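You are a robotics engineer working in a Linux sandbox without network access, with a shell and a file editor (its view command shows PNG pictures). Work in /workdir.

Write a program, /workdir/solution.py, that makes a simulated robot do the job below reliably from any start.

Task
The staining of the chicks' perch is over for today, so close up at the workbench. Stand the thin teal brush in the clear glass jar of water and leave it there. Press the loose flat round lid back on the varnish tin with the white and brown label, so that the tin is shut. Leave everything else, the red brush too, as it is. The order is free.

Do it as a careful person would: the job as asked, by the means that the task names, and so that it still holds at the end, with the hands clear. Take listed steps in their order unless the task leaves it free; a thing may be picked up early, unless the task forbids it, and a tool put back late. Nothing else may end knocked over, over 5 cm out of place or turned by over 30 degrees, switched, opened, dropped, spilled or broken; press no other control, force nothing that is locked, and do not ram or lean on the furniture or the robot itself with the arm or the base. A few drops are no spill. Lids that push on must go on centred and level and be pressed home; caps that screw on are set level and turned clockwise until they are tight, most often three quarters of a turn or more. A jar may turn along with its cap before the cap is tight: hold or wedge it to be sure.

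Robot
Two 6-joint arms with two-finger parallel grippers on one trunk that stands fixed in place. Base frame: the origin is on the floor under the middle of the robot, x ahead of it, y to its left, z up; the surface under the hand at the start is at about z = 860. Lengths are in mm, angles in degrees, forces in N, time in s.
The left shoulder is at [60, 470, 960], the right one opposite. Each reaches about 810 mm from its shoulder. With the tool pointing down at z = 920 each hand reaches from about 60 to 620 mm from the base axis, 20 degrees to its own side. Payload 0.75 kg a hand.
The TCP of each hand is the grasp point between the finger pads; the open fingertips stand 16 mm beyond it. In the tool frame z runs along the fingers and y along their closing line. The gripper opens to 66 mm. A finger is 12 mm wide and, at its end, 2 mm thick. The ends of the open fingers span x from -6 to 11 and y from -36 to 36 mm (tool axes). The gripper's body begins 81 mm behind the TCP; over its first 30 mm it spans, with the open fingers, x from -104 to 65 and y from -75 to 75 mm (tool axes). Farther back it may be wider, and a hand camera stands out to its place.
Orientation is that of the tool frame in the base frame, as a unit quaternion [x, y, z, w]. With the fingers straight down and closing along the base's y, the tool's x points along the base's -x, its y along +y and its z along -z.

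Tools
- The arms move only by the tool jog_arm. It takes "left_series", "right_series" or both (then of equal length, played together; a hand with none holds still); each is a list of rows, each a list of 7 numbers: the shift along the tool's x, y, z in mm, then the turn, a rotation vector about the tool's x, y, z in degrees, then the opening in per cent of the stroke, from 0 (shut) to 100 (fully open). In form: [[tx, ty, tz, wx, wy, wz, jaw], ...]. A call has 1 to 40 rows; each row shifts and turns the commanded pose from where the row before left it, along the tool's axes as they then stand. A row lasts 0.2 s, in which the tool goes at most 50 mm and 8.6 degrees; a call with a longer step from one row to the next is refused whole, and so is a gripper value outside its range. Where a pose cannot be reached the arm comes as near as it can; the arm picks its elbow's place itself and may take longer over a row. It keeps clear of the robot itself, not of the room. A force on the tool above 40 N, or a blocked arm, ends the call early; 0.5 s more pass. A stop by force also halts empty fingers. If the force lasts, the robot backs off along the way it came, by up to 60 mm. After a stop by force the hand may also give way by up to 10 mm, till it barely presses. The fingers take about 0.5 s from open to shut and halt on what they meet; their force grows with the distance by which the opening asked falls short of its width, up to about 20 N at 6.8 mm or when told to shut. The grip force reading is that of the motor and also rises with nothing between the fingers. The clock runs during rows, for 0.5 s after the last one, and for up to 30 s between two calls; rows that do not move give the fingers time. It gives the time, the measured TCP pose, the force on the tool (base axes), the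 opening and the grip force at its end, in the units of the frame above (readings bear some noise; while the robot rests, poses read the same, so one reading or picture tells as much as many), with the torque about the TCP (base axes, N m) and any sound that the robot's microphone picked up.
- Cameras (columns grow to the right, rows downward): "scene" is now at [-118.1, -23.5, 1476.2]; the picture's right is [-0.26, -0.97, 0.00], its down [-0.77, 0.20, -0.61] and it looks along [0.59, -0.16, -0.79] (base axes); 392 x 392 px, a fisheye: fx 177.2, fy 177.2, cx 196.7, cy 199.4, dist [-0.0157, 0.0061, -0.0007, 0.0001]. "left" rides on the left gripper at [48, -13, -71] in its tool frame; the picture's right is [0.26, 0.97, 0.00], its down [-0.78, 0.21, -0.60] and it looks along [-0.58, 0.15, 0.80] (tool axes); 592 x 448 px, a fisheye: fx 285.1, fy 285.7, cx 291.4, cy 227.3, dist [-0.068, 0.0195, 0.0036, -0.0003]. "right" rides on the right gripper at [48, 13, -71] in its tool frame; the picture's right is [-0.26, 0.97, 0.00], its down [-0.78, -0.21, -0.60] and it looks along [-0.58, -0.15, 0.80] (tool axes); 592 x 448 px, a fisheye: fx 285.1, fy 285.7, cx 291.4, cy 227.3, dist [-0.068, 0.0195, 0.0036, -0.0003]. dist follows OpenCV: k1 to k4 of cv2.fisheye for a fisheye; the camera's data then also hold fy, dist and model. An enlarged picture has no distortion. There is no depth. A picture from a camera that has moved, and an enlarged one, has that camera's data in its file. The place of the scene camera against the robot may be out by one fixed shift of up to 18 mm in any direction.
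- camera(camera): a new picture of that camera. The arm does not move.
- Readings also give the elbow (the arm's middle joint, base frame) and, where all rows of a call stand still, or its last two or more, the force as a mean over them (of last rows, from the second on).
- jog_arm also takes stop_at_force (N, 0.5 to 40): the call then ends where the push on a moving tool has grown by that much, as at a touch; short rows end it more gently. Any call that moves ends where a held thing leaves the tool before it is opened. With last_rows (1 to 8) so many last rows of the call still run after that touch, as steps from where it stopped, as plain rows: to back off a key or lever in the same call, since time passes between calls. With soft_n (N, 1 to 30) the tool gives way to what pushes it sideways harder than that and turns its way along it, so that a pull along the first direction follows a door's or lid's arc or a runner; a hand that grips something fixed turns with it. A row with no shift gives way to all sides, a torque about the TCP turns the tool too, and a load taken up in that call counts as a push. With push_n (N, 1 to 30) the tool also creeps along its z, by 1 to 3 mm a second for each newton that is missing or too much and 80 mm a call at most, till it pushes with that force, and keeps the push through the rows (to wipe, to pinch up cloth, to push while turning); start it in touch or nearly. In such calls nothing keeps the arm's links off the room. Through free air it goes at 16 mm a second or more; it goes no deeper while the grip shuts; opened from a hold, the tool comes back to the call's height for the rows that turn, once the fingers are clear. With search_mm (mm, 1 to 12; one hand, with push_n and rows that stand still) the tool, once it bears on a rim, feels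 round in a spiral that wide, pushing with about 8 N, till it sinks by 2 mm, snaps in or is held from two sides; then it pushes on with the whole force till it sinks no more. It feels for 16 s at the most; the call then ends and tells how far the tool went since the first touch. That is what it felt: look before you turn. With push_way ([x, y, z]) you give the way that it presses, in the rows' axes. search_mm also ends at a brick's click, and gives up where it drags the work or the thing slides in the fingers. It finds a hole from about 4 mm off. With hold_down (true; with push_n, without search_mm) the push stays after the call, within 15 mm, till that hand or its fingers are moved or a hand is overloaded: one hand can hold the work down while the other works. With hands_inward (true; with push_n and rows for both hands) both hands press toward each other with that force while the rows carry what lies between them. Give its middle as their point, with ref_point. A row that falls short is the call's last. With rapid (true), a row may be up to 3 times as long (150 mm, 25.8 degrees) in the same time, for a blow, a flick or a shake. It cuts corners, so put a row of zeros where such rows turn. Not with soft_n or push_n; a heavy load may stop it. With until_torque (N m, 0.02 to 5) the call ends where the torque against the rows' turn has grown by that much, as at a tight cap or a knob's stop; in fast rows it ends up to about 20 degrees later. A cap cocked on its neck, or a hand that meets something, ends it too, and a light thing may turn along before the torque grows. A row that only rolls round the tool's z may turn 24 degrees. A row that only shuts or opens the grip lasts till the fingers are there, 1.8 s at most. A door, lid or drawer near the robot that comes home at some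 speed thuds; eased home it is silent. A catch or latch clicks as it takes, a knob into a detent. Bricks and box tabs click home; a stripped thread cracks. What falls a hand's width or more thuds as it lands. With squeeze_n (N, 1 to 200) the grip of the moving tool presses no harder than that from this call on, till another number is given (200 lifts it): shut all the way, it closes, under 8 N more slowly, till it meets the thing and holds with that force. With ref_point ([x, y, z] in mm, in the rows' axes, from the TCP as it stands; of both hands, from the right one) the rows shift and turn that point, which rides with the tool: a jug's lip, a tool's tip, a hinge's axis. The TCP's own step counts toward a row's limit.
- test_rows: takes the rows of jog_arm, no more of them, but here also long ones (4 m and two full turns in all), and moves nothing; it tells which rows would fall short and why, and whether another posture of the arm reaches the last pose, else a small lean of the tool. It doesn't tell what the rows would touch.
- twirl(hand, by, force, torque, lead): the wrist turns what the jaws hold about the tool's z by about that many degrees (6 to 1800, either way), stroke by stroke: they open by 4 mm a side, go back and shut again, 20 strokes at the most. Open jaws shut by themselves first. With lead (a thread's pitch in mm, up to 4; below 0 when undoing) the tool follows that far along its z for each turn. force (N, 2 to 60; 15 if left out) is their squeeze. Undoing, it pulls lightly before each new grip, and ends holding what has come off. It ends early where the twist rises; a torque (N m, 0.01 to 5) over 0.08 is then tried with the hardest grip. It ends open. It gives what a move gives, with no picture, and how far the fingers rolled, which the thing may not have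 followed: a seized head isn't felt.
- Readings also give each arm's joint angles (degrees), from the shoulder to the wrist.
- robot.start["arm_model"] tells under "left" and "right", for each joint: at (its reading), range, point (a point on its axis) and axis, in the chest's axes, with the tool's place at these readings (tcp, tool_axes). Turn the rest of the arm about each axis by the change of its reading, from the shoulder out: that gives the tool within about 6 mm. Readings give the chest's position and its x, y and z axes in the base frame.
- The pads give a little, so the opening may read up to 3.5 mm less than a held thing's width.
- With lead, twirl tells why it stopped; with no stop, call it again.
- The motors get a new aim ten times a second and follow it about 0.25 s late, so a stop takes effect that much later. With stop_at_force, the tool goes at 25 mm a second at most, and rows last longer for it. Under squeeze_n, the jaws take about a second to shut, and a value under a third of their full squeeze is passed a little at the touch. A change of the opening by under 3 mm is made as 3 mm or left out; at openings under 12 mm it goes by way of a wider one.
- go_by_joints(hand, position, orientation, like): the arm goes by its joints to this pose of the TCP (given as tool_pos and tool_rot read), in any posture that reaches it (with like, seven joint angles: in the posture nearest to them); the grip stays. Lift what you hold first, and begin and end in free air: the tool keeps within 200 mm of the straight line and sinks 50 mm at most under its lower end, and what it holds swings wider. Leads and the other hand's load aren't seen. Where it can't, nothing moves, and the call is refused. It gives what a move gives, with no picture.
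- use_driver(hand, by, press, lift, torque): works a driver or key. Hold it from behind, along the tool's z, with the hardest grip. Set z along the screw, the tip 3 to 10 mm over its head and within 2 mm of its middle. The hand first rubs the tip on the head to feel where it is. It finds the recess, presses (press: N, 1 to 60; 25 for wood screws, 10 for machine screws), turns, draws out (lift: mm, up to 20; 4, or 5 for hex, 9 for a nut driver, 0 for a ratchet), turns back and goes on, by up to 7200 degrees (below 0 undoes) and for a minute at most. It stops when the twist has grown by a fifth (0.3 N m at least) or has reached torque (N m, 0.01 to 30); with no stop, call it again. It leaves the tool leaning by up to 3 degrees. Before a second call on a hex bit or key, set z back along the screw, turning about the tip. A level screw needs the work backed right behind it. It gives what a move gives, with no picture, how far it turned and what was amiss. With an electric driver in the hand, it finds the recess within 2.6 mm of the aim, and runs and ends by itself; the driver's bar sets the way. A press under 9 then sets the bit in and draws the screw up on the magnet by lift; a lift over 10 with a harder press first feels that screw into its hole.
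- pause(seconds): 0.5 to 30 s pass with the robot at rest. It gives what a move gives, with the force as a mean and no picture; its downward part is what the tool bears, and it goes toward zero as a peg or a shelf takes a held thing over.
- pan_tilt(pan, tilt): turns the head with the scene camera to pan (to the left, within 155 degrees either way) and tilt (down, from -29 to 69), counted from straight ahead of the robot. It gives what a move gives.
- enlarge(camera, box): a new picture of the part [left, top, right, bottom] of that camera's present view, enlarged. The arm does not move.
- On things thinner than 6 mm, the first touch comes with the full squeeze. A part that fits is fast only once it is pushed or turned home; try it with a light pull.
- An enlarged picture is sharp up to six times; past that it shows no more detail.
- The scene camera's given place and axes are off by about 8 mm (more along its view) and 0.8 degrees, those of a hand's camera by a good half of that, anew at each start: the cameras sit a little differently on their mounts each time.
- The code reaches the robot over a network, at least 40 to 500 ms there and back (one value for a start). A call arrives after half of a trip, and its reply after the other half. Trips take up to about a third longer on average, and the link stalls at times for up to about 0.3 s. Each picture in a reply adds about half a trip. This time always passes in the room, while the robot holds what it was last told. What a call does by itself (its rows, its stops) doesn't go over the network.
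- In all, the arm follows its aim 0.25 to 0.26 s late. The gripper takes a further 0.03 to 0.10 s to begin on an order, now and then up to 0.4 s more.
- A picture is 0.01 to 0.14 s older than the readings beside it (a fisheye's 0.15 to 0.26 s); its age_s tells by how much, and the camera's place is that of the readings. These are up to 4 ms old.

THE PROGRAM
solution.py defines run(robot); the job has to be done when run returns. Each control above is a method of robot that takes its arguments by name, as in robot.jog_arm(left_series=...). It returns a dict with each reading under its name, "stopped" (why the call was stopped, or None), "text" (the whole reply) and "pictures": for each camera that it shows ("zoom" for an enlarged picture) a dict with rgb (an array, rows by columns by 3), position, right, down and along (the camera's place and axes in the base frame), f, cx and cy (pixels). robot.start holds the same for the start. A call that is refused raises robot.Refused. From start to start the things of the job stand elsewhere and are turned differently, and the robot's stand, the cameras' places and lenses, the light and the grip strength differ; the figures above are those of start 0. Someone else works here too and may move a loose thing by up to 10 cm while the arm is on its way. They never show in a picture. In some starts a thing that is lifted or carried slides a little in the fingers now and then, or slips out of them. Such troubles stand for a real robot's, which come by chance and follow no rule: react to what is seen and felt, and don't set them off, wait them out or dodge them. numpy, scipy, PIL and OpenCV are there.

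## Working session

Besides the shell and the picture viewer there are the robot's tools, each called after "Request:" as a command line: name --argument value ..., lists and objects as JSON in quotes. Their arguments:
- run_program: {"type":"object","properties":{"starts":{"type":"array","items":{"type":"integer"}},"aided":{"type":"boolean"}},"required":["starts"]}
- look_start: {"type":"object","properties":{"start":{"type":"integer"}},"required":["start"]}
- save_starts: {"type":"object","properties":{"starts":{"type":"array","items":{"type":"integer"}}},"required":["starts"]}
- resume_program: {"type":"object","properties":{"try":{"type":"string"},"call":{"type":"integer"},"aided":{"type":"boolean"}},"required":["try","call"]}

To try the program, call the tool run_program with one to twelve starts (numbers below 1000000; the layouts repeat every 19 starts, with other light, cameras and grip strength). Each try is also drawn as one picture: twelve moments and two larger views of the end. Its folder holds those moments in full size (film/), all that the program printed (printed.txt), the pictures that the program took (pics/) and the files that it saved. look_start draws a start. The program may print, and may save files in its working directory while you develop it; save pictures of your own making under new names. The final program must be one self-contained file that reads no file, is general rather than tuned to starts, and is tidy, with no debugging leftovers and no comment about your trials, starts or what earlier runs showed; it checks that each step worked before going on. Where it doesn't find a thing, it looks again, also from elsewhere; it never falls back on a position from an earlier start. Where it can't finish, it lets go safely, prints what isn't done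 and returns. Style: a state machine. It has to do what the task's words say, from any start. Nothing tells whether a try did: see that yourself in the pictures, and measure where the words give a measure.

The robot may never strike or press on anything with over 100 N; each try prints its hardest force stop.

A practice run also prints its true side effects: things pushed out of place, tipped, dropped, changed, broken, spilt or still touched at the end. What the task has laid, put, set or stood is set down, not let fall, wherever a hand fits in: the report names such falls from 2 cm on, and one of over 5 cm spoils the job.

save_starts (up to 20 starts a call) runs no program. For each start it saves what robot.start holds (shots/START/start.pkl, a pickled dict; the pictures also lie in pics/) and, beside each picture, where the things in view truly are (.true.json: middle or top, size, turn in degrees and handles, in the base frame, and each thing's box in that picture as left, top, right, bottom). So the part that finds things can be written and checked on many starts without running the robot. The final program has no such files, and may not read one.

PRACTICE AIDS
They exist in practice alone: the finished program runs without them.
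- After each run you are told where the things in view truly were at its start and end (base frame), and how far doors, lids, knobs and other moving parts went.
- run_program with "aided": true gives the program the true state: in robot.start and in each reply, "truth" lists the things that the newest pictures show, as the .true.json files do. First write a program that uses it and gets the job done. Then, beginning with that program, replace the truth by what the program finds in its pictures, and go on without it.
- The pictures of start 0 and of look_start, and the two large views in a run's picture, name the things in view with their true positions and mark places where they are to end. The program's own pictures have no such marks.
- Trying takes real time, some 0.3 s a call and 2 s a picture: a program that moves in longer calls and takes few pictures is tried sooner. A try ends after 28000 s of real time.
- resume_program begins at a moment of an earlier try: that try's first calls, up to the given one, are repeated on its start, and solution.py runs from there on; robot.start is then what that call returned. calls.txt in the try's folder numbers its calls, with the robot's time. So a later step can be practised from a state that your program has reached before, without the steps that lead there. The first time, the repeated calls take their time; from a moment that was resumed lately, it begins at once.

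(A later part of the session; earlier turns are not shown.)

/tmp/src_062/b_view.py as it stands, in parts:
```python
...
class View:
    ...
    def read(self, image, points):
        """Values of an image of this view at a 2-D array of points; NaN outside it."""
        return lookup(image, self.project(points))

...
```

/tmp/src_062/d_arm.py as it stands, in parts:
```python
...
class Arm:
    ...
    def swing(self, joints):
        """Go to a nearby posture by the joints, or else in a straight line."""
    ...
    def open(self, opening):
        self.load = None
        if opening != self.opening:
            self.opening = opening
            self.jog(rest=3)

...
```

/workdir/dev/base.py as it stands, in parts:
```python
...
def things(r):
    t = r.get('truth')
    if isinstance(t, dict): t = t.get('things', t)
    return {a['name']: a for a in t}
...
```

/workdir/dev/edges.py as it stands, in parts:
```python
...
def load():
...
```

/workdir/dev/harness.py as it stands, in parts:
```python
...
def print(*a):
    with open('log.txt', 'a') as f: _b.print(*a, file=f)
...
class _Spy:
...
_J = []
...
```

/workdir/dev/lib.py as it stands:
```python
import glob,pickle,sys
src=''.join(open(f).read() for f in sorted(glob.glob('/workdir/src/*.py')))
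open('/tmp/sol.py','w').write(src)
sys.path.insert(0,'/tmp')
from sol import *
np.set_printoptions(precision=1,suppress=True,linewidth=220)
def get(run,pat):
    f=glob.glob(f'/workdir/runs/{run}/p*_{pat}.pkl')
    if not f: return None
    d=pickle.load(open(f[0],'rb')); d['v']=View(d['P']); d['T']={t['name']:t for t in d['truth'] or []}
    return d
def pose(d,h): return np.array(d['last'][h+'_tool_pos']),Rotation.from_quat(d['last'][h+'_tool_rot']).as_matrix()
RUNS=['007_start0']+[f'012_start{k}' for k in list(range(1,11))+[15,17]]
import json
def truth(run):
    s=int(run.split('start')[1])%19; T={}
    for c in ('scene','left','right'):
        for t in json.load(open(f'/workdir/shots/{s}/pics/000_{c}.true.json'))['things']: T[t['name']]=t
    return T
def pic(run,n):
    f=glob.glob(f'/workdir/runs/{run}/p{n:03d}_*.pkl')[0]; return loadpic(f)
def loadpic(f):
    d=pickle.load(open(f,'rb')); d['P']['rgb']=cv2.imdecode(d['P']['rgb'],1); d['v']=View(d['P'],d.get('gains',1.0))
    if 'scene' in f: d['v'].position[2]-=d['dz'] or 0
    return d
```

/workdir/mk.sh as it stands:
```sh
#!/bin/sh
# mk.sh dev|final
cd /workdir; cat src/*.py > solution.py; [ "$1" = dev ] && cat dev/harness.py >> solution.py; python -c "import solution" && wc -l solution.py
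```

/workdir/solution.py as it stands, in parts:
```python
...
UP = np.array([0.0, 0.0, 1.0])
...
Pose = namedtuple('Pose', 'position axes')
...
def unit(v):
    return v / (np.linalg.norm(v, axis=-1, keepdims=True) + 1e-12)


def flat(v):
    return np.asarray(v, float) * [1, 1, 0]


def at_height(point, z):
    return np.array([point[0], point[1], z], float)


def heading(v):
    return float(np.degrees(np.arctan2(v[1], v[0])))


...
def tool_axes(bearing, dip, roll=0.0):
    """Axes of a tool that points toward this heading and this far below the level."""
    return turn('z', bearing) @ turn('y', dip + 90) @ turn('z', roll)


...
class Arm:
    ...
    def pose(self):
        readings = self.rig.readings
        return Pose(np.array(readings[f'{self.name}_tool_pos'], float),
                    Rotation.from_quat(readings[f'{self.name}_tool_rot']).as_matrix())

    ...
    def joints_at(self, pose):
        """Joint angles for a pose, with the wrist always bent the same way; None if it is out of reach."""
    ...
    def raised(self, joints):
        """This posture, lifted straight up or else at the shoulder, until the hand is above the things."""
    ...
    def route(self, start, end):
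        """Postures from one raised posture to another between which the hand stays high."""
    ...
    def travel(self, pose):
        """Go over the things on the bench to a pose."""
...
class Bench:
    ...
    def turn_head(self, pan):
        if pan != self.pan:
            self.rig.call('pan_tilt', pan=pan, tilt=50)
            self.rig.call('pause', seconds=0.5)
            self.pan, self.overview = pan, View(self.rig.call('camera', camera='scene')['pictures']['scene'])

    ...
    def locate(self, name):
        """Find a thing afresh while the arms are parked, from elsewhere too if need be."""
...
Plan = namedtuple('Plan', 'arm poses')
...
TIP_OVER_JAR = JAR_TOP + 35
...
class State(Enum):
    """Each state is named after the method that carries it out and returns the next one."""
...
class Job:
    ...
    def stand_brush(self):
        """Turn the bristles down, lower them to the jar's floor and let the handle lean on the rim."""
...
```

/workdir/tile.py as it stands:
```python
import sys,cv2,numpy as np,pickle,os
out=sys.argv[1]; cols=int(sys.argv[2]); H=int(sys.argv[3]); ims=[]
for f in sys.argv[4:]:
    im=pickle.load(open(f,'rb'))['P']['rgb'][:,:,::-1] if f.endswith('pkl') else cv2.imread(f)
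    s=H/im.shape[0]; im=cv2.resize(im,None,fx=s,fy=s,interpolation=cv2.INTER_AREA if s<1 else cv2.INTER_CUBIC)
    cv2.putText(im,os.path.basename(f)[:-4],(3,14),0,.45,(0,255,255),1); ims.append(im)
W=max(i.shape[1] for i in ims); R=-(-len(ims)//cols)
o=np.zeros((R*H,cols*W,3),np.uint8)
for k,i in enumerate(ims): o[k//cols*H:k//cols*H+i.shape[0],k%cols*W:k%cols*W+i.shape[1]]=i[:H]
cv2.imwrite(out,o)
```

```bash
cd /workdir && grep -n "def find_held_brush" -A45 src/c_*.py; cat dev/dabwhy.py | head -30; cat show.py; cat dev/harness.py | head -80
```

```text
205:def find_held_brush(view, collar, way):
206-    """Tip and direction of the hanging brush, given where its handle should end and point; or None."""
207-    start, end = view.project([collar - HANDLE_LENGTH * way, collar])
208-    scale = view.focal[0] / np.linalg.norm(collar - view.position)
209-    parts = near_line(blobs(teal_mask(view), 25), end, unit(end - start), 60 * scale)
210-    if not parts:
211-        return None
212-    brightest = max(parts, key=lambda blob: view.rgb[blob[:, 1], blob[:, 0], 1].sum())
213-    parts = near_line(parts, *main_axis(brightest)[:2], BRUSH_RADIUS * scale)
214-    middle, line, along, _ = main_axis(np.concatenate(parts))
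215-    if np.ptp(along) < 30 * scale:
216-        return None
217-    ends = sorted(middle + np.outer([along.min(), along.max()], line), key=lambda pixel: pixel @ (end - start))
218-    upper, lower = view.rays(ends)
219-    normal = unit(np.cross(upper, lower))
220-    way = unit(way - (way @ normal) * normal)
221-    collar = view.position + ((collar - view.position) @ lower) * lower
222-    return Hanging(collar + (BRUSH_LENGTH - HANDLE_LENGTH - BRUSH_RADIUS) * way, way)
223-
224-
225-def brush_in_jar(view, jar):
226-    """Whether a teal handle rises from the jar's floor over its rim."""
227-    floor = lattice((-36, 36, 6), (-36, 36, 6), (0, 0, 1))
228-    tips = at_height(jar, BENCH + JAR_FLOOR) + floor[np.linalg.norm(floor, axis=1) < WATER_RADIUS, None]
229-    rests = at_height(jar, JAR_TOP) + (MOUTH_RADIUS - BRUSH_RADIUS) * spokes(np.arange(0.0, 360.0, 5.0))
230-    handles = tips[:, :, None] + unit(rests - tips)[:, :, None] * np.linspace(85, BRUSH_LENGTH - 10, 15)[:, None]
231-    teal = cv2.dilate(teal_mask(view).astype(np.uint8), np.ones((3, 3)))
232-    return np.nan_to_num(view.read(teal, handles.reshape(-1, 15, 3))).mean(1).max() > 0.7
233-
234-
235-def find_edge(view, lid):
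236-    """The x of the bench's front edge before the lid, where the top gives way to the darker face, or None."""
237-    grid = at_height(lid, BENCH) + lattice((-260, 20, 1), (-240, 240, 4), (0, 0, 1)).reshape(281, -1, 3)
238-    light = view.read(view.channel(WHITENESS), grid)
239-    seen = np.isfinite(light[8:] - light[:-8])
240-    light = median_filter(np.nan_to_num(light), (19, 1))
241-    rises = light[8:] - light[:-8]
242-    steps = [x for x, rise, columns in zip(grid[4:, 0, 0], rises, seen)
243-             if columns.sum() > 30 and np.median(rise[columns]) > 0.2]
244-    return np.mean([x for x in steps if x > steps[-1] - 10]) if steps else None
245-
246-
import sys; sys.path.insert(0,'/workdir/dev')
from lib import *
import re
def png(run,n):
    d=f'/workdir/runs/{run}/pics/'
    def ld(b):
        P=json.load(open(d+b+'.json')); P['rgb']=cv2.imread(d+b+'.png')[...,::-1]; return P
    return View(ld(f'{n:03d}_zoom'),colour_gains(View(ld('000_scene'))))
def misses():
    out=[(f'216:{n}',png('056_start216',n)) for n in (120,123,126,150,152,177,201,225,232,234,241)]
    for d in sorted(glob.glob('/workdir/runs/0[4-9]*_*')):
        try: L=open(d+'/log.txt').read()
        except OSError: continue
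        for m in re.finditer(r'#(\d+) pic scene enlarge<view<(?:lid_to_tin|see_lid).*\n(?: +find_tin.*\n)? +find_dab None',L):
            try: out.append((d[14:]+':'+m[1],loadpic(f'{d}/p{int(m[1]):03d}_scene.pkl')['v']))
            except OSError: pass
    return out
def why(view,z=TIN_TOP):
    o=[]
    for blob in blobs(cv2.morphologyEx(orange(view.rgb).astype(np.uint8), cv2.MORPH_OPEN, np.ones((5, 5))), 60):
        (x, y), radius = cv2.minEnclosingCircle(view.on_plane(blob, z)[:, :2].astype(np.float32))
        if 0.5 < radius / DAB_RADIUS < 2:
            guess=np.array([x,y,z]); degrees = np.arange(0.0, 360.0, 4.0)
            def ring(x, radius=DAB_RADIUS): return placed(circle(np.zeros(3), radius, degrees, WARMTH), x[:3], leaning(x[3:]))
            reach = 0.3 * DAB_RADIUS * view.focal[0] / np.linalg.norm(guess - view.position)
            x, held = fit_outline(view, ring, [*guess, 0, 0], np.array([30, 30, 30, 3, 3]), (reach, reach / 2, 3), 0.18)
            colours = view.read(view.rgb, np.stack([ring(x, radius).points for radius in (6, 13, 20, 27, 34)]))
            signs = held, orange(colours[:2]), np.log(colours[2:]) @ WARMTH < 0.35
            o.append('r%.2f dz%.0f tilt%.0f signs %.2f %.2f %.2f at %s'%(radius/DAB_RADIUS,x[2]-z,np.linalg.norm(x[3:]),*[s.mean() for s in signs],view.levelled(x[:3],979)[:2]))
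    return o
"""show.py cols H run:n,n,n run:n ..."""
import sys,glob,pickle,cv2,numpy as np
cols,H=int(sys.argv[1]),int(sys.argv[2]); ims=[]
for a in sys.argv[3:]:
    r,ns=a.split(':')
    for n in ns.split(','):
        f=sorted(glob.glob(f'/workdir/runs/{r}/p{int(n):03d}_*.pkl'))[-1]; im=cv2.imdecode(pickle.load(open(f,'rb'))['P']['rgb'],1)[...,::-1]
        im=cv2.resize(im,(H,H),interpolation=cv2.INTER_AREA if H<len(im) else cv2.INTER_CUBIC); cv2.putText(im,f.split('/')[-2]+':'+n,(3,14),0,.45,(0,255,255),1); ims.append(im)
ims+=[ims[0]*0]*(-len(ims)%cols)
cv2.imwrite('/workdir/v/a.png',np.vstack([np.hstack(ims[k:k+cols]) for k in range(0,len(ims),cols)]))


# ======== dev harness
import pickle as _pk, inspect as _ins
np.set_printoptions(precision=1, suppress=True, linewidth=220)
import builtins as _b
def print(*a):
    with open('log.txt', 'a') as f: _b.print(*a, file=f)
_T = {}; _N = [0]; _K = {'teal brush': 'br', 'water jar': 'jar', 'wood varnish tin': 'tin', 'lid': 'lid'}
def _f(v): return None if v is None else _f(v.position) + _f(v.axes[:2, 2] * 57.3) if isinstance(v, Pose) else np.round(np.asarray(v, float), 1).tolist()
class _Spy:
    def __init__(s, r): s.r = r; s.start = r.start; s.Refused = r.Refused
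    def __getattr__(s, tool):
        def call(**a):
            _N[0] += 1
            r = getattr(s.r, tool)(**a); ch = []
            t = r.get('truth') or []
            for th in (t.get('things', t) if isinstance(t, dict) else t):
                k = _K.get(th['name'])
                if k:
                    v = [int(c) for c in th['centre']] + [int(th['yaw']), int(th['tilt'])] + ([int(th['foot_top_z'][0])] if k in ('br', 'lid') else [])
                    if _T.get(k) != v: ch.append(f'{k}={v}')
                    _T[k] = v
            extra = [l for l in r['text'].split('\n') if not l.startswith(('left', 'right', 'chest', 'head ', 'clock', 'stops so'))]
            who = '<'.join(f.function for f in _ins.stack(0)[2:5])
            if tool in ('jog_arm', 'go_by_joints'):
                h = a.get('hand') or ('left' if 'left_series' in a else 'right')
                print(f'#{_N[0]} t{r["clock"]} {h[0]} {who}', a.get('push_n', ''), r[h + '_tool_pos'], 'F', r[h + '_ft_force'], 'w', r[h + '_width'], *([np.delete(r[h + '_joint angles'], 2).round().astype(int).tolist(), np.delete(a['like'], 2).round().astype(int).tolist()[3:]] if 'like' in a else []), *ch, *extra)
            elif tool == 'enlarge':
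                P = dict(r['pictures']['zoom']); P['rgb'] = cv2.imencode('.png', np.asarray(P['rgb']))[1]
                _pk.dump(dict(P=P, last={k: v for k, v in r.items() if k not in ('pictures', 'truth')}, truth=r.get('truth'), who=who, T=dict(_T), dz=_J[0].bench.height_error, gains=_J[0].rig.gains.get(a['camera'], 1.0)), open(f'p{_N[0]:03d}_{a["camera"]}.pkl', 'wb'))
                print(f'#{_N[0]} pic {a["camera"]} {who}', *ch)
            return r
        return call
def _wrap(name):
    g = globals()[name]
    def w(*a, **k):
        r = g(*a, **k); print('     ', name, _f(r)); return r
    globals()[name] = w
    for k in FINDERS:
        if FINDERS[k] is g: FINDERS[k] = w
for _n in ('find_tin', 'find_jar', 'find_dab', 'find_brush', 'find_edge', 'find_held_brush', 'brush_in_jar', 'find_mount_error'): _wrap(_n)
_bp = best_plan
def best_plan(options, walls, openings, purpose):
    p = _bp(options, walls, openings, purpose)
    o = [o for o in options if o[1] is p.arm and o[2][1].axes is p.poses[1].axes][0]
    room = min(clearance(a, b, walls) for a, b in zip(o[2], openings))
    print('  PLAN', purpose, p.arm.name, 'cost/room', _f([o[0], room]), 'z', _f(p.poses[1].axes[2] * 57.3), 'q', _f(p.arm.joints_at(p.poses[0])), 'off', _f(p.arm.offset)); return p
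def _st(n):
    g = getattr(Job, n)
    def w(self): print('STATE', n); return g(self)
    setattr(Job, n, w)
for _s in State:
    if _s is not State.DONE: _st(_s.value)
_J = []
def run(robot):
    _J.append(Job(_Spy(robot))); _J[0].run()
    print('END', {s.value: n for s, n in _J[0].tries.items() if n > 1}, _T)
```

```bash
cd /workdir && python tile.py v/a.png 5 300 runs/062_start302/pics/{229,234,239,245,250,309,315,320,325,330}_zoom.png
```

```text
(no output)
```

View /workdir/v/a.png

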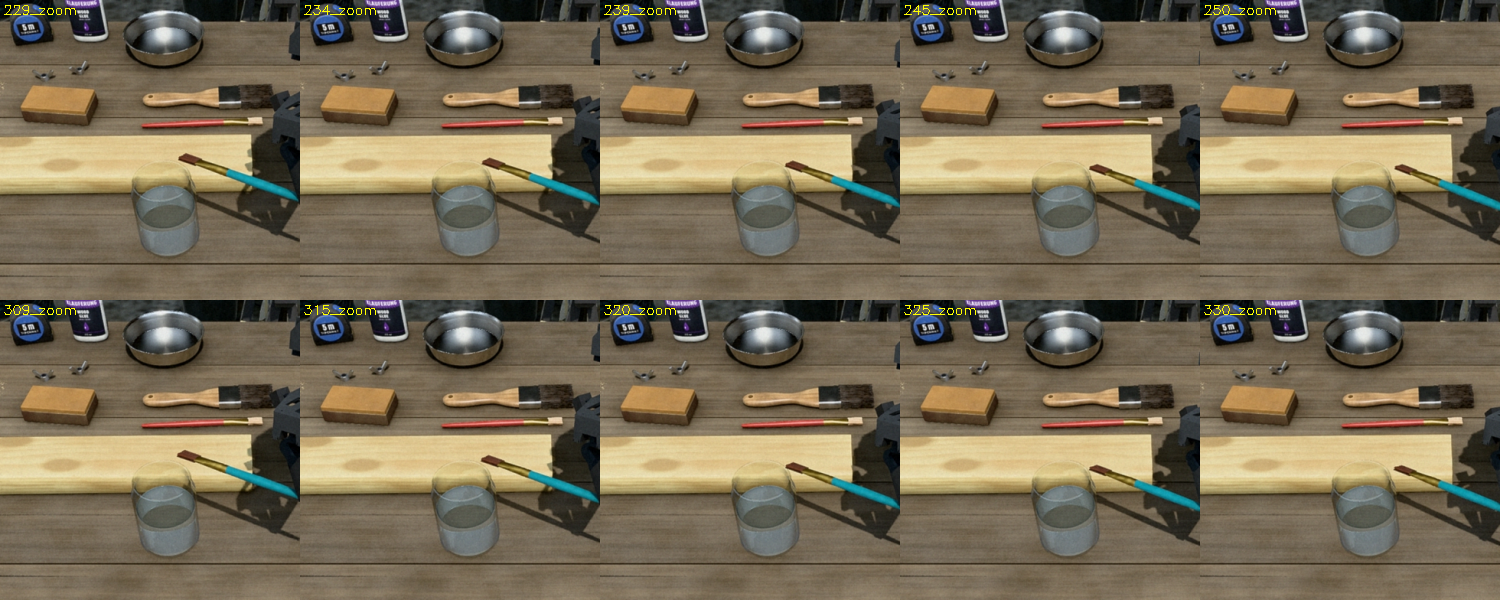

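```bash
cd /workdir && python - <<'E'
s=open('dev/harness.py').read()
if 'REFUSED' not in s:
    s=s.replace("            r = getattr(s.r, tool)(**a); ch = []\n","""            try: r = getattr(s.r, tool)(**a)
            except s.Refused as e:
                print(f'#{_N[0]} REFUSED', tool, np.round(a.get('like', [])), e); raise
            ch = []
""")
    open('dev/harness.py','w').write(s)
E
./mk.sh dev
```

```text
1486 solution.py
```

Request:
run_program --starts '[302]' --aided true

```text
start 302: the program ran to its end; ended at 295 s after 223 calls; force stops 0; side effects: none; picture: runs/063_start302/film.png
truly, at the start (base frame, mm): teal brush middle [255.0, -19.0, 865.0], turned 79.0 degrees; water jar middle [410.0, 114.0, 915.0], turned -167.0 degrees; wood varnish tin middle [517.0, -257.0, 918.0], turned -22.0 degrees; lid middle [290.0, -190.0, 862.0], turned -90.0 degrees; short perch rail middle [535.0, 310.0, 879.0], turned -89.0 degrees; stain cup middle [560.0, -120.0, 896.0], turned -90.0 degrees; right bench drawer middle [416.0, -240.0, 730.0], slid to 0.0 (shut 0.0, open 330.0)
truly, at the end (base frame, mm): teal brush middle [402.0, 89.0, 962.0], turned 93.0 degrees; water jar middle [410.0, 114.0, 915.0], turned -167.0 degrees; wood varnish tin middle [518.0, -257.0, 918.0], turned -21.0 degrees; open stain tin middle [550.0, -490.0, 918.0], turned -90.0 degrees; lid middle [518.0, -257.0, 979.0], turned -67.0 degrees; short perch rail middle [535.0, 310.0, 879.0], turned -89.0 degrees
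truly, parts that move: right bench drawer slides from 0 (shut) to 330 (open) mm: 0 at the start, 0 to 0 on the way, 0 at the end; middle bench drawer slides from 0 (shut) to 330 (open) mm: 0 at the start, 0 to 0 on the way, 0 at the end
```

```bash
cd /workdir && awk '/STATE take_brush/{f=1} f' runs/063_start302/log.txt | grep -v "pic scene\|find_jar\|find_tin" | cut -c1-260 | tail -75
```

```text
STATE take_brush
  PLAN take the brush left cost/room [136.5, 77.1] z [-10.0, 0.0, -56.4] q [64.3, 23.9, 76.6, 6.3, 71.6, -38.4] off [11.6, 18.3, 0.0]
#179 t232.5 l swing<travel<begin  [258.4, 15.6, 1024.6] F [-8.0, 17.1, -5.6] w 66.0 [64, 23, 66, 6, 85, -37] [6, 85, -37]
#180 t233.7 l swing<travel<begin  [258.8, 12.7, 957.7] F [0.9, -1.9, 6.2] w 66.0 [64, 24, 76, 6, 72, -38] [6, 72, -38]
#181 t235.1 l jog<begin<take_brush  [258.7, 13.1, 956.0] F [0.3, -1.8, 6.0] w 66.0
      find_brush [[222.4, -126.9, 865.0], [261.0, 68.3, 865.0]]
#188 pic left enlarge<look<take_brush
      find_brush [[231.0, -121.9, 865.0], [273.2, 72.6, 865.0]]
#189 t242.5 l jog<reach<take_brush  [237.6, -83.8, 895.2] F [-6.1, 18.7, -0.6] w 26.0
#190 t243.9 l jog<reach<take_brush  [238.3, -85.4, 897.2] F [-1.8, 6.2, 2.4] w 26.0
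#191 pic left enlarge<look<refix_handle
#192 t245.8 l jog<reach<pick_up  [239.8, -86.4, 897.0] F [3.0, -5.7, 4.5] w 26.0
#193 t247.6 l jog<reach<pick_up  [239.9, -86.9, 886.8] F [0.6, -3.8, 5.6] w 26.0
#194 t249.2 l jog<reach<pick_up  [240.9, -87.0, 879.4] F [2.2, -4.3, 8.5] w 25.8
#195 t251.8 l jog<press<pick_up 3.0 [241.0, -87.1, 879.4] F [-0.8, 0.2, 7.9] w 25.7
#196 t253.3 l jog<pick_up<take_brush  [240.8, -86.9, 879.5] F [-4.8, 13.6, 1.0] w 26.0
#197 t255.3 l jog<pick_up<take_brush  [240.5, -85.2, 879.6] F [-8.7, 22.5, -0.2] w 6.6 br=[254, -18, 865, 80, 1, 860]
#198 t257.8 l jog<reach<pick_up  [240.1, -83.6, 909.6] F [-3.8, 9.8, -6.2] w 6.6 br=[252, -16, 897, 80, 2, 889]
#199 t259.6 l jog<reach<pick_up  [240.5, -84.5, 916.5] F [1.0, -2.1, -8.6] w 6.6 br=[253, -17, 903, 80, 1, 896]
STATE stand_brush
  PLAN stand the brush in the jar left cost/room [10.5, 15.1] z [-57.3, 0.0, 2.0] q [25.4, 9.9, 96.7, 98.6, 69.7, -108.5] off [11.4, 4.4, 0.0]
#200 t260.8 l swing<travel<stand_brush  [239.7, -81.0, 1026.5] F [6.9, -18.8, 2.2] w 6.6 [70, 35, 46, 5, 80, -31] [5, 80, -31] br=[253, -17, 1002, 80, 9, 983]
#201 t262.8 l swing<travel<stand_brush  [295.7, -15.1, 1104.5] F [4.4, -7.1, -4.1] w 6.6 [48, 24, 62, 49, 80, -62] [50, 80, -62] br=[300, 30, 1053, 79, 42, 985]
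#202 t264.7 l swing<travel<stand_brush  [412.7, 95.1, 1157.2] F [16.7, -7.7, 0.4] w 6.6 [26, 12, 95, 97, 69, -106] [98, 69, -106] br=[408, 91, 1094, 108, 82, 994]
#203 t265.7 l swing<travel<stand_brush  [412.1, 96.4, 1151.3] F [10.8, -6.1, 1.7] w 6.6 [26, 12, 97, 98, 69, -108] [99, 70, -109] br=[408, 92, 1088, 105, 83, 988]
#204 t267.3 l jog<reach<stand_brush  [409.1, 99.2, 1160.5] F [14.8, -8.5, -0.4] w 6.6 br=[406, 94, 1097, 103, 83, 997]
#205 t268.8 l jog<reach<stand_brush  [406.6, 100.7, 1167.8] F [10.5, -6.1, -1.9] w 6.6 br=[404, 95, 1104, 96, 84, 1005]
      find_held_brush [[397.3, 96.4, 1002.3], [0.0, 0.1, -1.0]]
#209 t272.1 l jog<reach<stand_brush  [406.1, 106.8, 1171.6] F [15.7, -8.6, -0.2] w 6.6 br=[404, 101, 1108, 96, 84, 1009]
      find_held_brush [[397.5, 101.7, 1006.5], [0.0, 0.1, -1.0]]
#211 t277.6 l jog<reach<stand_brush  [400.4, 110.5, 1047.0] F [-1.8, -0.7, 5.2] w 6.6 br=[401, 104, 985, 79, 85, 886]
#212 t279.4 l jog<reach<stand_brush  [404.3, 109.3, 1028.5] F [-8.2, 4.3, 4.2] w 6.6 br=[403, 103, 967, 103, 84, 867]
      find_held_brush [[394.0, 104.3, 863.2], [0.0, 0.1, -1.0]]
#214 t282.6 l jog<open<stand_brush  [404.4, 109.2, 1028.6] F [-2.5, 0.4, 1.6] w 25.7 br=[402, 89, 962, 93, 75, 864]
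#215 t285.2 l jog<stand_brush<w  [411.4, 152.0, 1039.6] F [13.8, -6.1, -6.6] w 25.7
STATE survey
#216 t286.4 l swing<travel<park  [413.2, 151.3, 1060.3] F [2.0, -0.1, -9.2] w 25.7 [18, 16, 109, 99, 79, -122] [99, 78, -122]
#217 t288.3 l swing<travel<park  [349.6, 268.8, 1086.1] F [1.6, -1.3, -7.9] w 25.7 [9, -1, 100, 50, 93, -61] [50, 94, -61]
#218 t290.3 l swing<travel<park  [304.3, 468.7, 1150.1] F [1.3, -1.7, -7.9] w 25.7 [0, -18, 91, 0, 109, 0] [0, 109, 0]
#219 t292.3 l jog<open<park  [304.2, 469.7, 1151.3] F [3.5, -1.3, -3.8] w 65.6
      find_dab [510.0, -269.4, 974.1, 0.1, 0.3]
      brush_in_jar 1.0
Done: the tin is shut and the teal brush stands in the jar.
END {'survey': 3, 'centre_lid': 3} {'br': [402, 89, 962, 93, 75, 864], 'jar': [410, 114, 915, -167, 0], 'tin': [518, -257, 918, -21, 0], 'lid': [518, -257, 979, -67, 0, 978]}
```

```bash
cd /workdir && ls runs/062_start302/pics | grep -v zoom | head; python - <<'E'
import json
for n in (201,205):
    print(n, json.load(open(f'/workdir/runs/062_start302/pics/{n}_zoom.json')))
E
ls runs/062_start302/film
```

```text
000_left.json
000_left.png
000_right.json
000_right.png
000_scene.json
000_scene.png
009_scene.json
009_scene.png
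201 {'position': [334.4, 33.7, 1036.5], 'right': [0.9075, -0.4201, -0.0014], 'down': [-0.3335, -0.7225, 0.6055], 'along': [-0.2554, -0.5491, -0.7958], 'f': 345.4, 'cx': 299.7, 'cy': 469.1, 'age_s': 0.191}
205 {'position': [318.9, -33.4, 968.9], 'right': [0.9063, -0.4227, 0.0008], 'down': [-0.3399, -0.7276, 0.5959], 'along': [-0.2513, -0.5403, -0.8031], 'f': 345.4, 'cx': 299.7, 'cy': 469.1, 'age_s': 0.19}
00_0s.png
01_32s.png
02_57s.png
03_95s.png
04_143s.png
05_179s.png
06_249s.png
07_311s.png
08_429s.png
09_589s.png
10_654s.png
11_729s.png
```

View /workdir/runs/062_start302/film/06_249s.png

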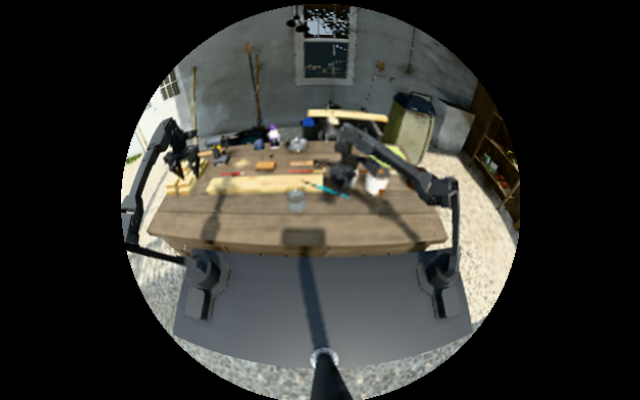

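```bash
cd /workdir && cat src/e_bench.py; cat mk.sh; cat dev/exp_move.py | head -30
```

```text
# ---------------------------------------------------------------- what is on the bench

CLOSE, MEDIUM, WIDE = 30, 42, 54            # half widths of enlargements, in pixels of the scene picture
FINDERS = {'tin': find_tin, 'jar': find_jar, 'lid': find_lid, 'brush': find_brush}


def middle_of(thing):
    return np.reshape(thing, (-1, 3)).mean(0)


class Bench:
    """Where the scene camera last saw the tin, the jar, the lid and the brush."""

    def __init__(self, rig, arms):
        self.rig, self.arms = rig, arms
        self.things = dict.fromkeys(FINDERS)
        self.pan = self.overview = self.height_error = self.edge = None

    def __getitem__(self, name):
        if self.things[name] is None:
            raise Setback(f'the {name} is not to be seen')
        return self.things[name]

    def turn_head(self, pan):
        if pan != self.pan:
            self.rig.call('pan_tilt', pan=pan, tilt=50)
            self.rig.call('pause', seconds=0.5)
            self.pan, self.overview = pan, View(self.rig.call('camera', camera='scene')['pictures']['scene'])

    def view(self, point, half=CLOSE):
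        middle = np.clip(self.overview.project(point), half, self.overview.size - half).round()
        view = self.rig.enlarge('scene', [*(middle - half), *(middle + half)])
        view.position[2] -= self.height_error or 0.0
        return view

    def sweep(self):
        for y in (30, -250, 310):
            yield self.view(np.array([380.0, y, BENCH + 20]), WIDE)

    def other_views(self):
        """Views with the head turned, then from the hands."""
        for pan in (35, -35):
            self.turn_head(pan)
            yield from self.sweep()
        for arm in self.arms:
            views = []
            for y in (330, 90):
                arm.travel(Pose(np.array([300.0, arm.side * y, 1120.0]), tool_axes(0, 80)))
                views.append(arm.look())
                views[-1].position -= arm.offset
            arm.park()
            yield from views

    def search(self, name, views, confirmed):
        """Find a thing in one of the views, and then closely; to be confirmed, it has to be seen both times."""
        for view in views:
            rough = FINDERS[name](view)
            if rough is not None:
                close = FINDERS[name](self.view(middle_of(rough)))
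                if close is not None or not confirmed:
                    return rough if close is None else close
        return None

    def track(self, name):
        """Where a thing is now; it is sought first where it was."""
        last = self.things[name]
        found = None if last is None else FINDERS[name](self.view(middle_of(last)))
        if found is not None and distance(found, last) < 20:
            return found
        return self.search(name, self.sweep(), confirmed=True)

    def locate(self, name):
        """Find a thing afresh while the arms are parked, from elsewhere too if need be."""
        self.turn_head(0)
        found = self.track(name)
        if found is None:
            found = self.search(name, self.other_views(), confirmed=False)
            self.turn_head(0)
        self.things[name] = found
        return found is not None

    def gauge_camera(self):
        """Learn from the tin's known height how much too high the scene camera's given place is."""
        if self.height_error is None and self.locate('tin'):
            top = fit_tin(self.view(self['tin']))
            self.height_error = None if top is None else top[2] - TIN_TOP

    def edge_before(self, point):
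        """The x of the bench's front edge; it is measured once, before any hand is in the way."""
        if self.edge is None:
            self.edge = find_edge(self.view(point - 60 * AHEAD, WIDE), point)
        if self.edge is None:
            raise Setback("the bench's edge is not to be seen")
        return self.edge

    def moved(self, *names):
        """Look at these things again, and tell whether one of them has been moved."""
        shifts = [0.0]
        for name in names:
            found = None if self.things[name] is None else self.track(name)
            if found is not None and distance(middle_of(found), middle_of(self.things[name])) < 150:
                shifts.append(distance(found, self.things[name]))
                self.things[name] = found
        return max(shifts) > 12

    def walls(self, *names):
        """Points on the jar or the tin, for keeping clear of them."""
        sizes = {'jar': (JAR_RADIUS, JAR_HEIGHT), 'tin': (TIN_RADIUS, TIN_HEIGHT)}
        seen = [cylinder(self.things[name], *sizes[name]) for name in names if self.things[name] is not None]
        return np.concatenate([np.zeros((0, 3)), *seen])

    def hidden(self, point, radius, pose, opening):
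        """How far a hand in this pose reaches into the scene camera's view of a ball about the point."""
        sight = point + np.outer(np.arange(0.0, 300.0, 6.0), unit(self.overview.position - point))
        return max(0.0, radius - clearance(pose, opening, sight))

    def bearing(self, point):
        return heading(point - self.overview.position)


#!/bin/sh
# mk.sh dev|final
cd /workdir; cat src/*.py > solution.py; [ "$1" = dev ] && cat dev/harness.py >> solution.py; python -c "import solution" && wc -l solution.py
_pg = plan_grasp
def plan_grasp(bench):
    global STANDING_GRIPS, MOVING_GRIPS
    keep = STANDING_GRIPS, MOVING_GRIPS
    if not _J[0].tries[State.MOVE_BRUSH] and abs(bench['jar'][1] - 247) > 25:
        STANDING_GRIPS, MOVING_GRIPS = (), MOVING_GRIPS[int(abs(bench['tin'][1])) % 3:]
    try: return _pg(bench)
    finally: STANDING_GRIPS, MOVING_GRIPS = keep
def run(robot):
    _J.append(Job(_Spy(robot))); _J[0].tries[State.PRESS_LID] = 99; _J[0].run()
    print('END', {s.value: n for s, n in _J[0].tries.items()}, _T)
```

```bash
cd /workdir && cat > dev/exp_302.py <<'E'
def run(robot):
    import json
    spy = _Spy(robot)
    st = dict(robot.start); st['pictures'] = {}
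    spy.start = st
    job = Job(spy); _J.append(job)
    b = job.bench; arm = job.arms[1]
    b.turn_head(0); b.height_error = 0.0
    b.things['tin'] = np.array([510., -269., 918.])
    b.locate('jar')
    arm.opening = 0.0
    print('joints', arm.joints, 'pose', arm.pose.position, arm.pose.axes * 57.3, 'w', arm.width)
    way = unit(flat(arm.pose.axes[:, 0]))
    p = arm.pose.position - 12 * UP
    arm.load = (np.array([p - 38 * way, p + 161 * way]) - arm.pose.position) @ arm.pose.axes * [1, 0, 1]
    arm.offset = np.array([10., 10., 0.])
    job.taken = Plan(arm, [arm.pose] * 3)
    job.tries[State.STAND_BRUSH] = 1
    try: print(job.stand_brush())
    except Setback as e: print(e)
    print('joints', arm.joints)
E
./mk.sh dev && cat dev/exp_302.py >> solution.py
```

```text
1486 solution.py
```

Request:
resume_program --try "062_start302" --call 184 --aided true

```text
start 302: the program ran to its end; ended at 267 s after 19 calls; force stops 0; side effects: none; picture: runs/064_start302/film.png
truly, at the start (base frame, mm): teal brush middle [255.0, -19.0, 865.0], turned 79.0 degrees; water jar middle [410.0, 114.0, 915.0], turned -167.0 degrees; wood varnish tin middle [517.0, -257.0, 918.0], turned -22.0 degrees; lid middle [290.0, -190.0, 862.0], turned -90.0 degrees; short perch rail middle [535.0, 310.0, 879.0], turned -89.0 degrees; stain cup middle [560.0, -120.0, 896.0], turned -90.0 degrees; right bench drawer middle [416.0, -240.0, 730.0], slid to 0.0 (shut 0.0, open 330.0)
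truly, at the end (base frame, mm): teal brush middle [400.0, 139.0, 962.0], turned -76.0 degrees; water jar middle [410.0, 114.0, 915.0], turned -167.0 degrees; wood varnish tin middle [518.0, -257.0, 918.0], turned -22.0 degrees; stain cup middle [560.0, -120.0, 896.0], turned -90.0 degrees; red brush middle [650.0, 80.0, 865.0], turned -86.0 degrees; short perch rail middle [535.0, 310.0, 879.0], turned -89.0 degrees; middle bench drawer middle [416.0, 220.0, 730.0], slid to 0.0 (shut 0.0, open 330.0); wide paint brush middle [715.0, 70.0, 868.0], turned -87.0 degrees; sanding block middle [685.0, 320.0, 875.0], turned -96.0 degrees; right bench drawer middle [416.0, -240.0, 730.0], slid to 0.0 (shut 0.0, open 330.0)
truly, parts that move: right bench drawer slides from 0 (shut) to 330 (open) mm: 0 at the start, 0 to 0 on the way, 0 at the end; middle bench drawer slides from 0 (shut) to 330 (open) mm: 0 at the start, 0 to 0 on the way, 0 at the end
```

```bash
cd /workdir && cut -c1-330 runs/064_start302/log.txt; ls runs/062_start302/pics | sed -n 1,400p | grep -v "zoom\|json" | tr '\n' ' '
```

```text
#4 pic scene enlarge<view<sweep
      find_jar [397.7, 103.9, 915.0]
#5 pic scene enlarge<view<search br=[312, -19, 917, 78, 1, 911]
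      find_jar [396.9, 103.5, 915.0]
joints [ 59.   22.5  84.3  -0.2  73.1 159.4] pose [296.1 -78.5 927.7] [[ 10.3  56.4   0.2]
 [ 56.4 -10.3  -0. ]
 [  0.    0.2 -57.3]] w 6.6
STATE stand_brush
  PLAN stand the brush in the jar right cost/room [36.9, 28.7] z [-57.3, 0.0, -0.0] q [44.0, 40.9, 45.6, 87.8, 57.6, -85.8] off [10.0, 10.0, 0.0]
#6 t243.8 r swing<travel<stand_brush  [296.6, -78.4, 1006.3] F [1.1, 1.2, -7.0] w 6.6 [59, 22, 70, 0, 91, 159] [0, 91, 159] br=[312, -20, 992, 78, 2, 983]
#7 t246.5 r swing<travel<stand_brush  [304.2, 51.0, 1060.7] F [-14.9, -17.0, -7.1] w 6.6 [52, 30, 58, 43, 74, 37] [44, 74, 37] br=[242, 39, 1068, -164, 47, 1032]
#8 t249.2 r swing<travel<stand_brush  [405.9, 100.7, 1164.6] F [-19.4, -18.5, -4.6] w 6.6 [44, 40, 46, 87, 58, -86] [88, 58, -86] br=[403, 108, 1097, -102, 87, 997]
#9 t250.7 r jog<reach<stand_brush  [409.9, 101.7, 1167.9] F [-18.0, -18.2, -4.6] w 6.6 br=[407, 110, 1100, -96, 88, 1000]
#10 pic scene enlarge<view<track
      find_jar [396.9, 103.5, 915.0]
#11 pic scene enlarge<view<track
      find_tin [504.8, -266.7, 918.5]
#12 pic scene enlarge<view<stand_brush br=[407, 110, 1100, -96, 88, 1001]
      find_held_brush [[398.4, 95.8, 1000.8], [0.0, -0.0, -1.0]]
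      find_jar [397.5, 103.9, 915.0]
#13 t254.0 r jog<reach<stand_brush  [411.1, 108.0, 1172.9] F [-19.3, -20.6, -6.0] w 6.6 br=[408, 116, 1105, -106, 88, 1005]
#14 t255.5 r jog<reach<stand_brush  [409.7, 109.6, 1172.1] F [-18.4, -17.5, -5.3] w 6.6 br=[407, 118, 1104, -104, 87, 1004]
#15 pic scene enlarge<view<stand_brush
      find_held_brush [[396.8, 102.9, 1004.9], [0.0, -0.0, -1.0]]
      find_jar [397.5, 103.9, 915.0]
#16 t261.0 r jog<reach<stand_brush  [408.2, 111.5, 1036.7] F [1.6, 3.0, 4.6] w 6.6 br=[406, 120, 971, -91, 88, 871]
#17 pic scene enlarge<view<stand_brush br=[406, 120, 971, -92, 88, 871]
      find_held_brush [[396.7, 106.7, 869.4], [0.0, -0.0, -1.0]]
#18 t264.2 r jog<open<stand_brush  [408.2, 111.5, 1036.3] F [-1.4, -0.7, 0.2] w 25.7 br=[400, 139, 962, -76, 76, 864]
#19 t266.8 r jog<stand_brush<w  [418.7, 71.9, 1034.2] F [17.6, 17.0, -4.5] w 25.7
State.SURVEY
joints [  40.9   42.7   67.3   99.6   62.4 -110.6]
000_left.png 000_right.png 000_scene.png 009_scene.png 
```

```bash
cd /workdir && cat > dev/exp_302b.py <<'E'
def run(robot):
    spy = _Spy(robot)
    st = dict(robot.start); st['pictures'] = {}
    spy.start = st
    job = Job(spy); _J.append(job)
    arm = job.arms[1]
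    arm.opening = 0.0
    way = unit(flat(arm.pose.axes[:, 0]))
    p = arm.pose.position - 12 * UP
    arm.load = (np.array([p - 38 * way, p + 161 * way]) - arm.pose.position) @ arm.pose.axes * [1, 0, 1]
    arm.offset = np.array([10., 10., 0.])
    jar = np.array([397., 103.5, 915]); tip = arm.load[1]; way = unit(tip - arm.load[0])
    goals = []
    for bearing in (0, 15, 30, 45, 60, 75, 90):
        axes = tool_axes(bearing, 8 + np.degrees(np.arcsin(way[2])), -heading(way))
        pose = Pose(at_height(jar, TIP_OVER_JAR) - axes @ tip + arm.offset, axes)
        q = arm.joints_at(pose)
        if q is not None:
            r = arm.route(arm.raised(arm.joints), arm.raised(q))
            print(bearing, q, len(r)); goals.append((len(r), -bearing, pose))
    for pose in [g[2] for g in sorted(goals, key=lambda g: g[:2])][:1]:
        arm.travel(pose)
        print('joints', arm.joints)
E
./mk.sh dev && cat dev/exp_302b.py >> solution.py
```

```text
1486 solution.py
```

Request:
resume_program --try "062_start302" --call 184 --aided true

```text
start 302: the program ran to its end; ended at 251 s after 5 calls; force stops 0; side effects: teal brush is still touched; teal brush does not stay where it was left; picture: runs/065_start302/film.png
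truly, at the start (base frame, mm): teal brush middle [255.0, -19.0, 865.0], turned 79.0 degrees; water jar middle [410.0, 114.0, 915.0], turned -167.0 degrees; wood varnish tin middle [517.0, -257.0, 918.0], turned -22.0 degrees; lid middle [290.0, -190.0, 862.0], turned -90.0 degrees; short perch rail middle [535.0, 310.0, 879.0], turned -89.0 degrees; stain cup middle [560.0, -120.0, 896.0], turned -90.0 degrees; right bench drawer middle [416.0, -240.0, 730.0], slid to 0.0 (shut 0.0, open 330.0)
truly, at the end (base frame, mm): teal brush middle [409.0, 126.0, 1092.0], turned -109.0 degrees; water jar middle [410.0, 114.0, 915.0], turned -167.0 degrees; wood varnish tin middle [518.0, -257.0, 918.0], turned -22.0 degrees; short perch rail middle [535.0, 310.0, 879.0], turned -89.0 degrees; red brush middle [650.0, 80.0, 865.0], turned -86.0 degrees; stain cup middle [560.0, -120.0, 896.0], turned -90.0 degrees; wide paint brush middle [715.0, 70.0, 868.0], turned -87.0 degrees; lid middle [518.0, -257.0, 979.0], turned -69.0 degrees; middle bench drawer middle [416.0, 220.0, 730.0], slid to 0.0 (shut 0.0, open 330.0); sanding block middle [685.0, 320.0, 875.0], turned -96.0 degrees
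truly, parts that move: right bench drawer slides from 0 (shut) to 330 (open) mm: 0 at the start, 0 to 0 on the way, 0 at the end; middle bench drawer slides from 0 (shut) to 330 (open) mm: 0 at the start, 0 to 0 on the way, 0 at the end
```

```bash
cd /workdir && cut -c1-400 runs/065_start302/log.txt; grep -l "jog<reach<swing" runs/0[4-6]*/log.txt | head -20
```

```text
30 [ 69.4  36.   49.2 -72.4  41.2  73.5] 3
45 [ 64.6  29.4  60.4 -67.4  21.1  68.7] 1
75 [ 53.4  29.8  59.7  68.6  23.  -70. ] 1
90 [ 48.8  36.9  47.5  72.4  43.2 -73.3] 2
#1 t239.2 r swing<travel<run  [296.4, -79.2, 1004.4] F [1.5, 0.9, -7.4] w 6.6 [59, 22, 71, 0, 90, 159] [0, 91, 159] br=[312, -20, 990, 78, 2, 981] jar=[410, 114, 915, -167, 0] tin=[518, -257, 918, -22, 0] lid=[518, -257, 979, -69, 0, 978]
#2 REFUSED go_by_joints [ 53.  30.   0.  57.  64.  24. -65.] it found no way there; nothing moved
#3 t248.0 r jog<reach<swing  [404.3, 119.5, 1200.4] F [-13.3, -14.6, -3.4] w 6.6 br=[404, 122, 1131, -108, 81, 1032]
#4 t249.7 r jog<reach<swing  [409.9, 124.1, 1181.5] F [-10.4, -8.9, -0.6] w 6.6 br=[409, 125, 1112, -110, 79, 1013]
#5 t250.8 r swing<travel<run  [409.7, 125.1, 1161.7] F [1.6, 0.3, 4.9] w 6.6 [53, 30, 59, 68, 24, -70] [69, 23, -70] br=[409, 126, 1092, -108, 79, 994]
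joints [ 53.4  30.4  59.3  68.2  23.6 -70. ]
runs/051_start134/log.txt
runs/052_start21/log.txt
runs/053_start129/log.txt
runs/054_start136/log.txt
runs/061_start148/log.txt
runs/065_start302/log.txt
```

```bash
cd /workdir; for f in runs/051_start134 runs/052_start21 runs/053_start129 runs/054_start136 runs/061_start148; do echo == $f; grep -B3 -A2 -m1 "jog<reach<swing" $f/log.txt | cut -c1-220; done; python - <<'E'
import glob,re,numpy as np
# widest accepted joint steps
mx=[]
for f in glob.glob('/workdir/runs/0[56]*/log.txt'):
    last={}
    for l in open(f):
        m=re.match(r'#\d+ t\S+ (\w) swing.* w \S+ (\[[^\]]*\])',l)
        if m:
            q=np.array(eval(m[2]))
            if m[1] in last: mx.append(np.abs(q-last[m[1]]))
            last[m[1]]=q
mx=np.array(mx); print(len(mx), np.sort(mx[:,5])[-25:], (mx[:,5]>100).sum())
E
```

```text
== runs/051_start134
#296 t330.0 l swing<travel<stand_brush  [272.4, 232.2, 1059.3] F [-13.4, 9.8, -8.0] w 7.0 [40, 3, 90, 14, 104, 59] [14, 105, 58] br=[236, 224, 1087, -155, 45, 1013]
#297 t331.3 l swing<travel<stand_brush  [268.1, 214.4, 1065.0] F [2.7, -1.7, 6.2] w 7.0 [34, 4, 91, 29, 104, 31] [30, 104, 30] br=[236, 228, 1103, 158, 66, 1018]
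#298 t332.5 l swing<travel<stand_brush  [272.1, 198.9, 1055.6] F [3.0, -1.3, 5.7] w 7.0 [28, 6, 98, 45, 100, 0] [45, 100, 0] br=[247, 230, 1088, 125, 81, 1026]
#300 t338.8 l jog<reach<swing  [432.5, 254.6, 1147.1] F [-14.4, 0.3, 0.2] w 7.0 br=[443, 255, 1122, -116, 96, 1022]
#301 t340.0 l jog<reach<stand_brush  [433.5, 254.6, 1143.2] F [-13.3, 0.5, -0.3] w 7.0 br=[445, 254, 1118, -100, 95, 1018]
#302 pic scene enlarge<view<track
== runs/052_start21
#179 t173.8 l swing<travel<stand_brush  [288.3, 96.0, 1022.8] F [-10.0, 10.8, -6.8] w 7.0 [50, 8, 90, 20, 73, -22] [21, 73, -22] br=[272, 141, 1008, 110, 34, 992]
#180 t175.2 l swing<travel<stand_brush  [272.4, 82.0, 1068.5] F [-12.7, 9.4, -5.6] w 7.0 [41, 9, 91, 51, 79, -52] [52, 80, -52] br=[260, 122, 1038, 96, 55, 999]
#181 t176.6 l swing<travel<stand_brush  [312.5, 78.0, 1136.9] F [0.0, -2.4, 5.5] w 7.0 [32, 10, 94, 83, 82, -83] [84, 82, -84] br=[297, 92, 1088, 98, 72, 1003]
#183 t179.4 l jog<reach<swing  [410.5, 126.3, 1156.1] F [0.9, -1.1, 6.1] w 7.0 br=[403, 105, 1110, -103, 91, 1010]
#184 t180.6 l jog<reach<stand_brush  [409.6, 126.7, 1145.5] F [2.3, -1.0, 6.0] w 7.0 br=[402, 105, 1099, -90, 91, 1000]
#185 pic scene enlarge<view<track br=[402, 105, 1099, -91, 91, 1000]
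== runs/053_start129
#208 t196.4 l swing<travel<stand_brush  [409.8, -44.8, 1014.2] F [6.7, -8.9, -3.8] w 7.1 [59, 39, 45, -9, 70, 48] [-9, 70, 48] br=[371, -38, 993, 167, 8, 983]
#209 t198.7 l swing<travel<stand_brush  [363.3, 27.3, 1052.5] F [-17.2, 11.8, -6.0] w 6.8 [39, 27, 67, 52, 80, -32] [52, 80, -32] br=[338, 62, 1028, 111, 22, 1011]
#210 t200.1 l swing<travel<stand_brush  [394.7, 61.5, 1107.4] F [18.8, -11.6, 0.7] w 6.8 [29, 25, 78, 82, 83, -72] [83, 83, -72] br=[372, 78, 1063, 107, 49, 990]
#212 t203.2 l jog<reach<swing  [454.4, 148.5, 1164.3] F [12.9, -4.3, -1.1] w 6.8 br=[446, 128, 1116, 106, 86, 1016]
#213 t204.6 l jog<reach<stand_brush  [451.9, 148.0, 1159.1] F [2.8, -2.4, 5.0] w 6.8 br=[445, 128, 1111, 88, 86, 1011]
#214 t205.8 l jog<reach<stand_brush  [455.2, 146.6, 1146.0] F [-0.2, -0.8, 4.3] w 6.8 br=[447, 127, 1098, 102, 85, 998]
== runs/054_start136
#193 t185.4 l swing<travel<stand_brush  [352.5, 129.5, 1013.2] F [0.9, -0.2, -8.0] w 7.0 [49, 6, 93, 1, 62, -25] [1, 63, -25] br=[343, 176, 999, 107, 15, 986]
#194 t187.3 l swing<travel<stand_brush  [300.5, 85.0, 1091.5] F [-12.6, 7.9, -4.7] w 7.0 [37, 8, 91, 56, 77, -65] [57, 77, -66] br=[294, 119, 1054, 89, 53, 996]
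#195 t188.6 l swing<travel<stand_brush  [332.6, 76.6, 1143.0] F [1.3, -2.2, 5.6] w 7.0 [31, 11, 94, 86, 80, -91] [86, 80, -91] br=[325, 86, 1094, 90, 71, 1003]
#197 t191.1 l jog<reach<swing  [413.2, 112.0, 1154.4] F [-0.1, -0.8, 5.3] w 7.0 br=[410, 95, 1108, -12, 90, 1009]
#198 t192.2 l jog<reach<stand_brush  [413.7, 111.9, 1144.1] F [2.3, -0.7, 6.8] w 7.0 br=[411, 95, 1099, -17, 90, 999]
#199 pic scene enlarge<view<track
== runs/061_start148
#166 t171.1 l swing<travel<stand_brush  [368.9, 37.2, 1039.8] F [-17.7, 18.4, -8.4] w 7.3 [48, 31, 52, 16, 90, 10] [17, 90, 10] br=[336, 66, 1034, 137, 25, 997]
#167 t172.5 l swing<travel<stand_brush  [358.9, 48.3, 1029.2] F [-12.2, 8.0, -2.1] w 7.3 [38, 32, 62, 47, 91, -28] [47, 91, -29] br=[337, 88, 1014, 106, 44, 999]
#168 t173.8 l swing<travel<stand_brush  [391.7, 70.0, 1103.6] F [14.3, -9.8, 3.3] w 7.2 [28, 32, 66, 78, 95, -63] [78, 95, -63] br=[373, 94, 1063, 100, 62, 996]
#170 t177.1 l jog<reach<swing  [456.1, 143.9, 1165.7] F [1.9, -3.0, 0.8] w 7.2 br=[446, 128, 1116, 91, 86, 1016]
#171 t178.0 l swing<travel<stand_brush  [461.1, 141.3, 1142.9] F [3.3, -2.2, 4.4] w 7.2 [18, 32, 79, 108, 98, -109] [108, 99, -109] br=[450, 126, 1094, 99, 86, 994]
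#172 t179.2 l jog<reach<stand_brush  [461.0, 141.5, 1138.9] F [7.5, -2.2, 3.9] w 7.2 br=[449, 126, 1089, 103, 86, 990]
2049 [151 151 152 153 153 162 163 163 164 164 165 165 167 167 167 167 168 168
 168 169 169 170 228 229 230] 192
```

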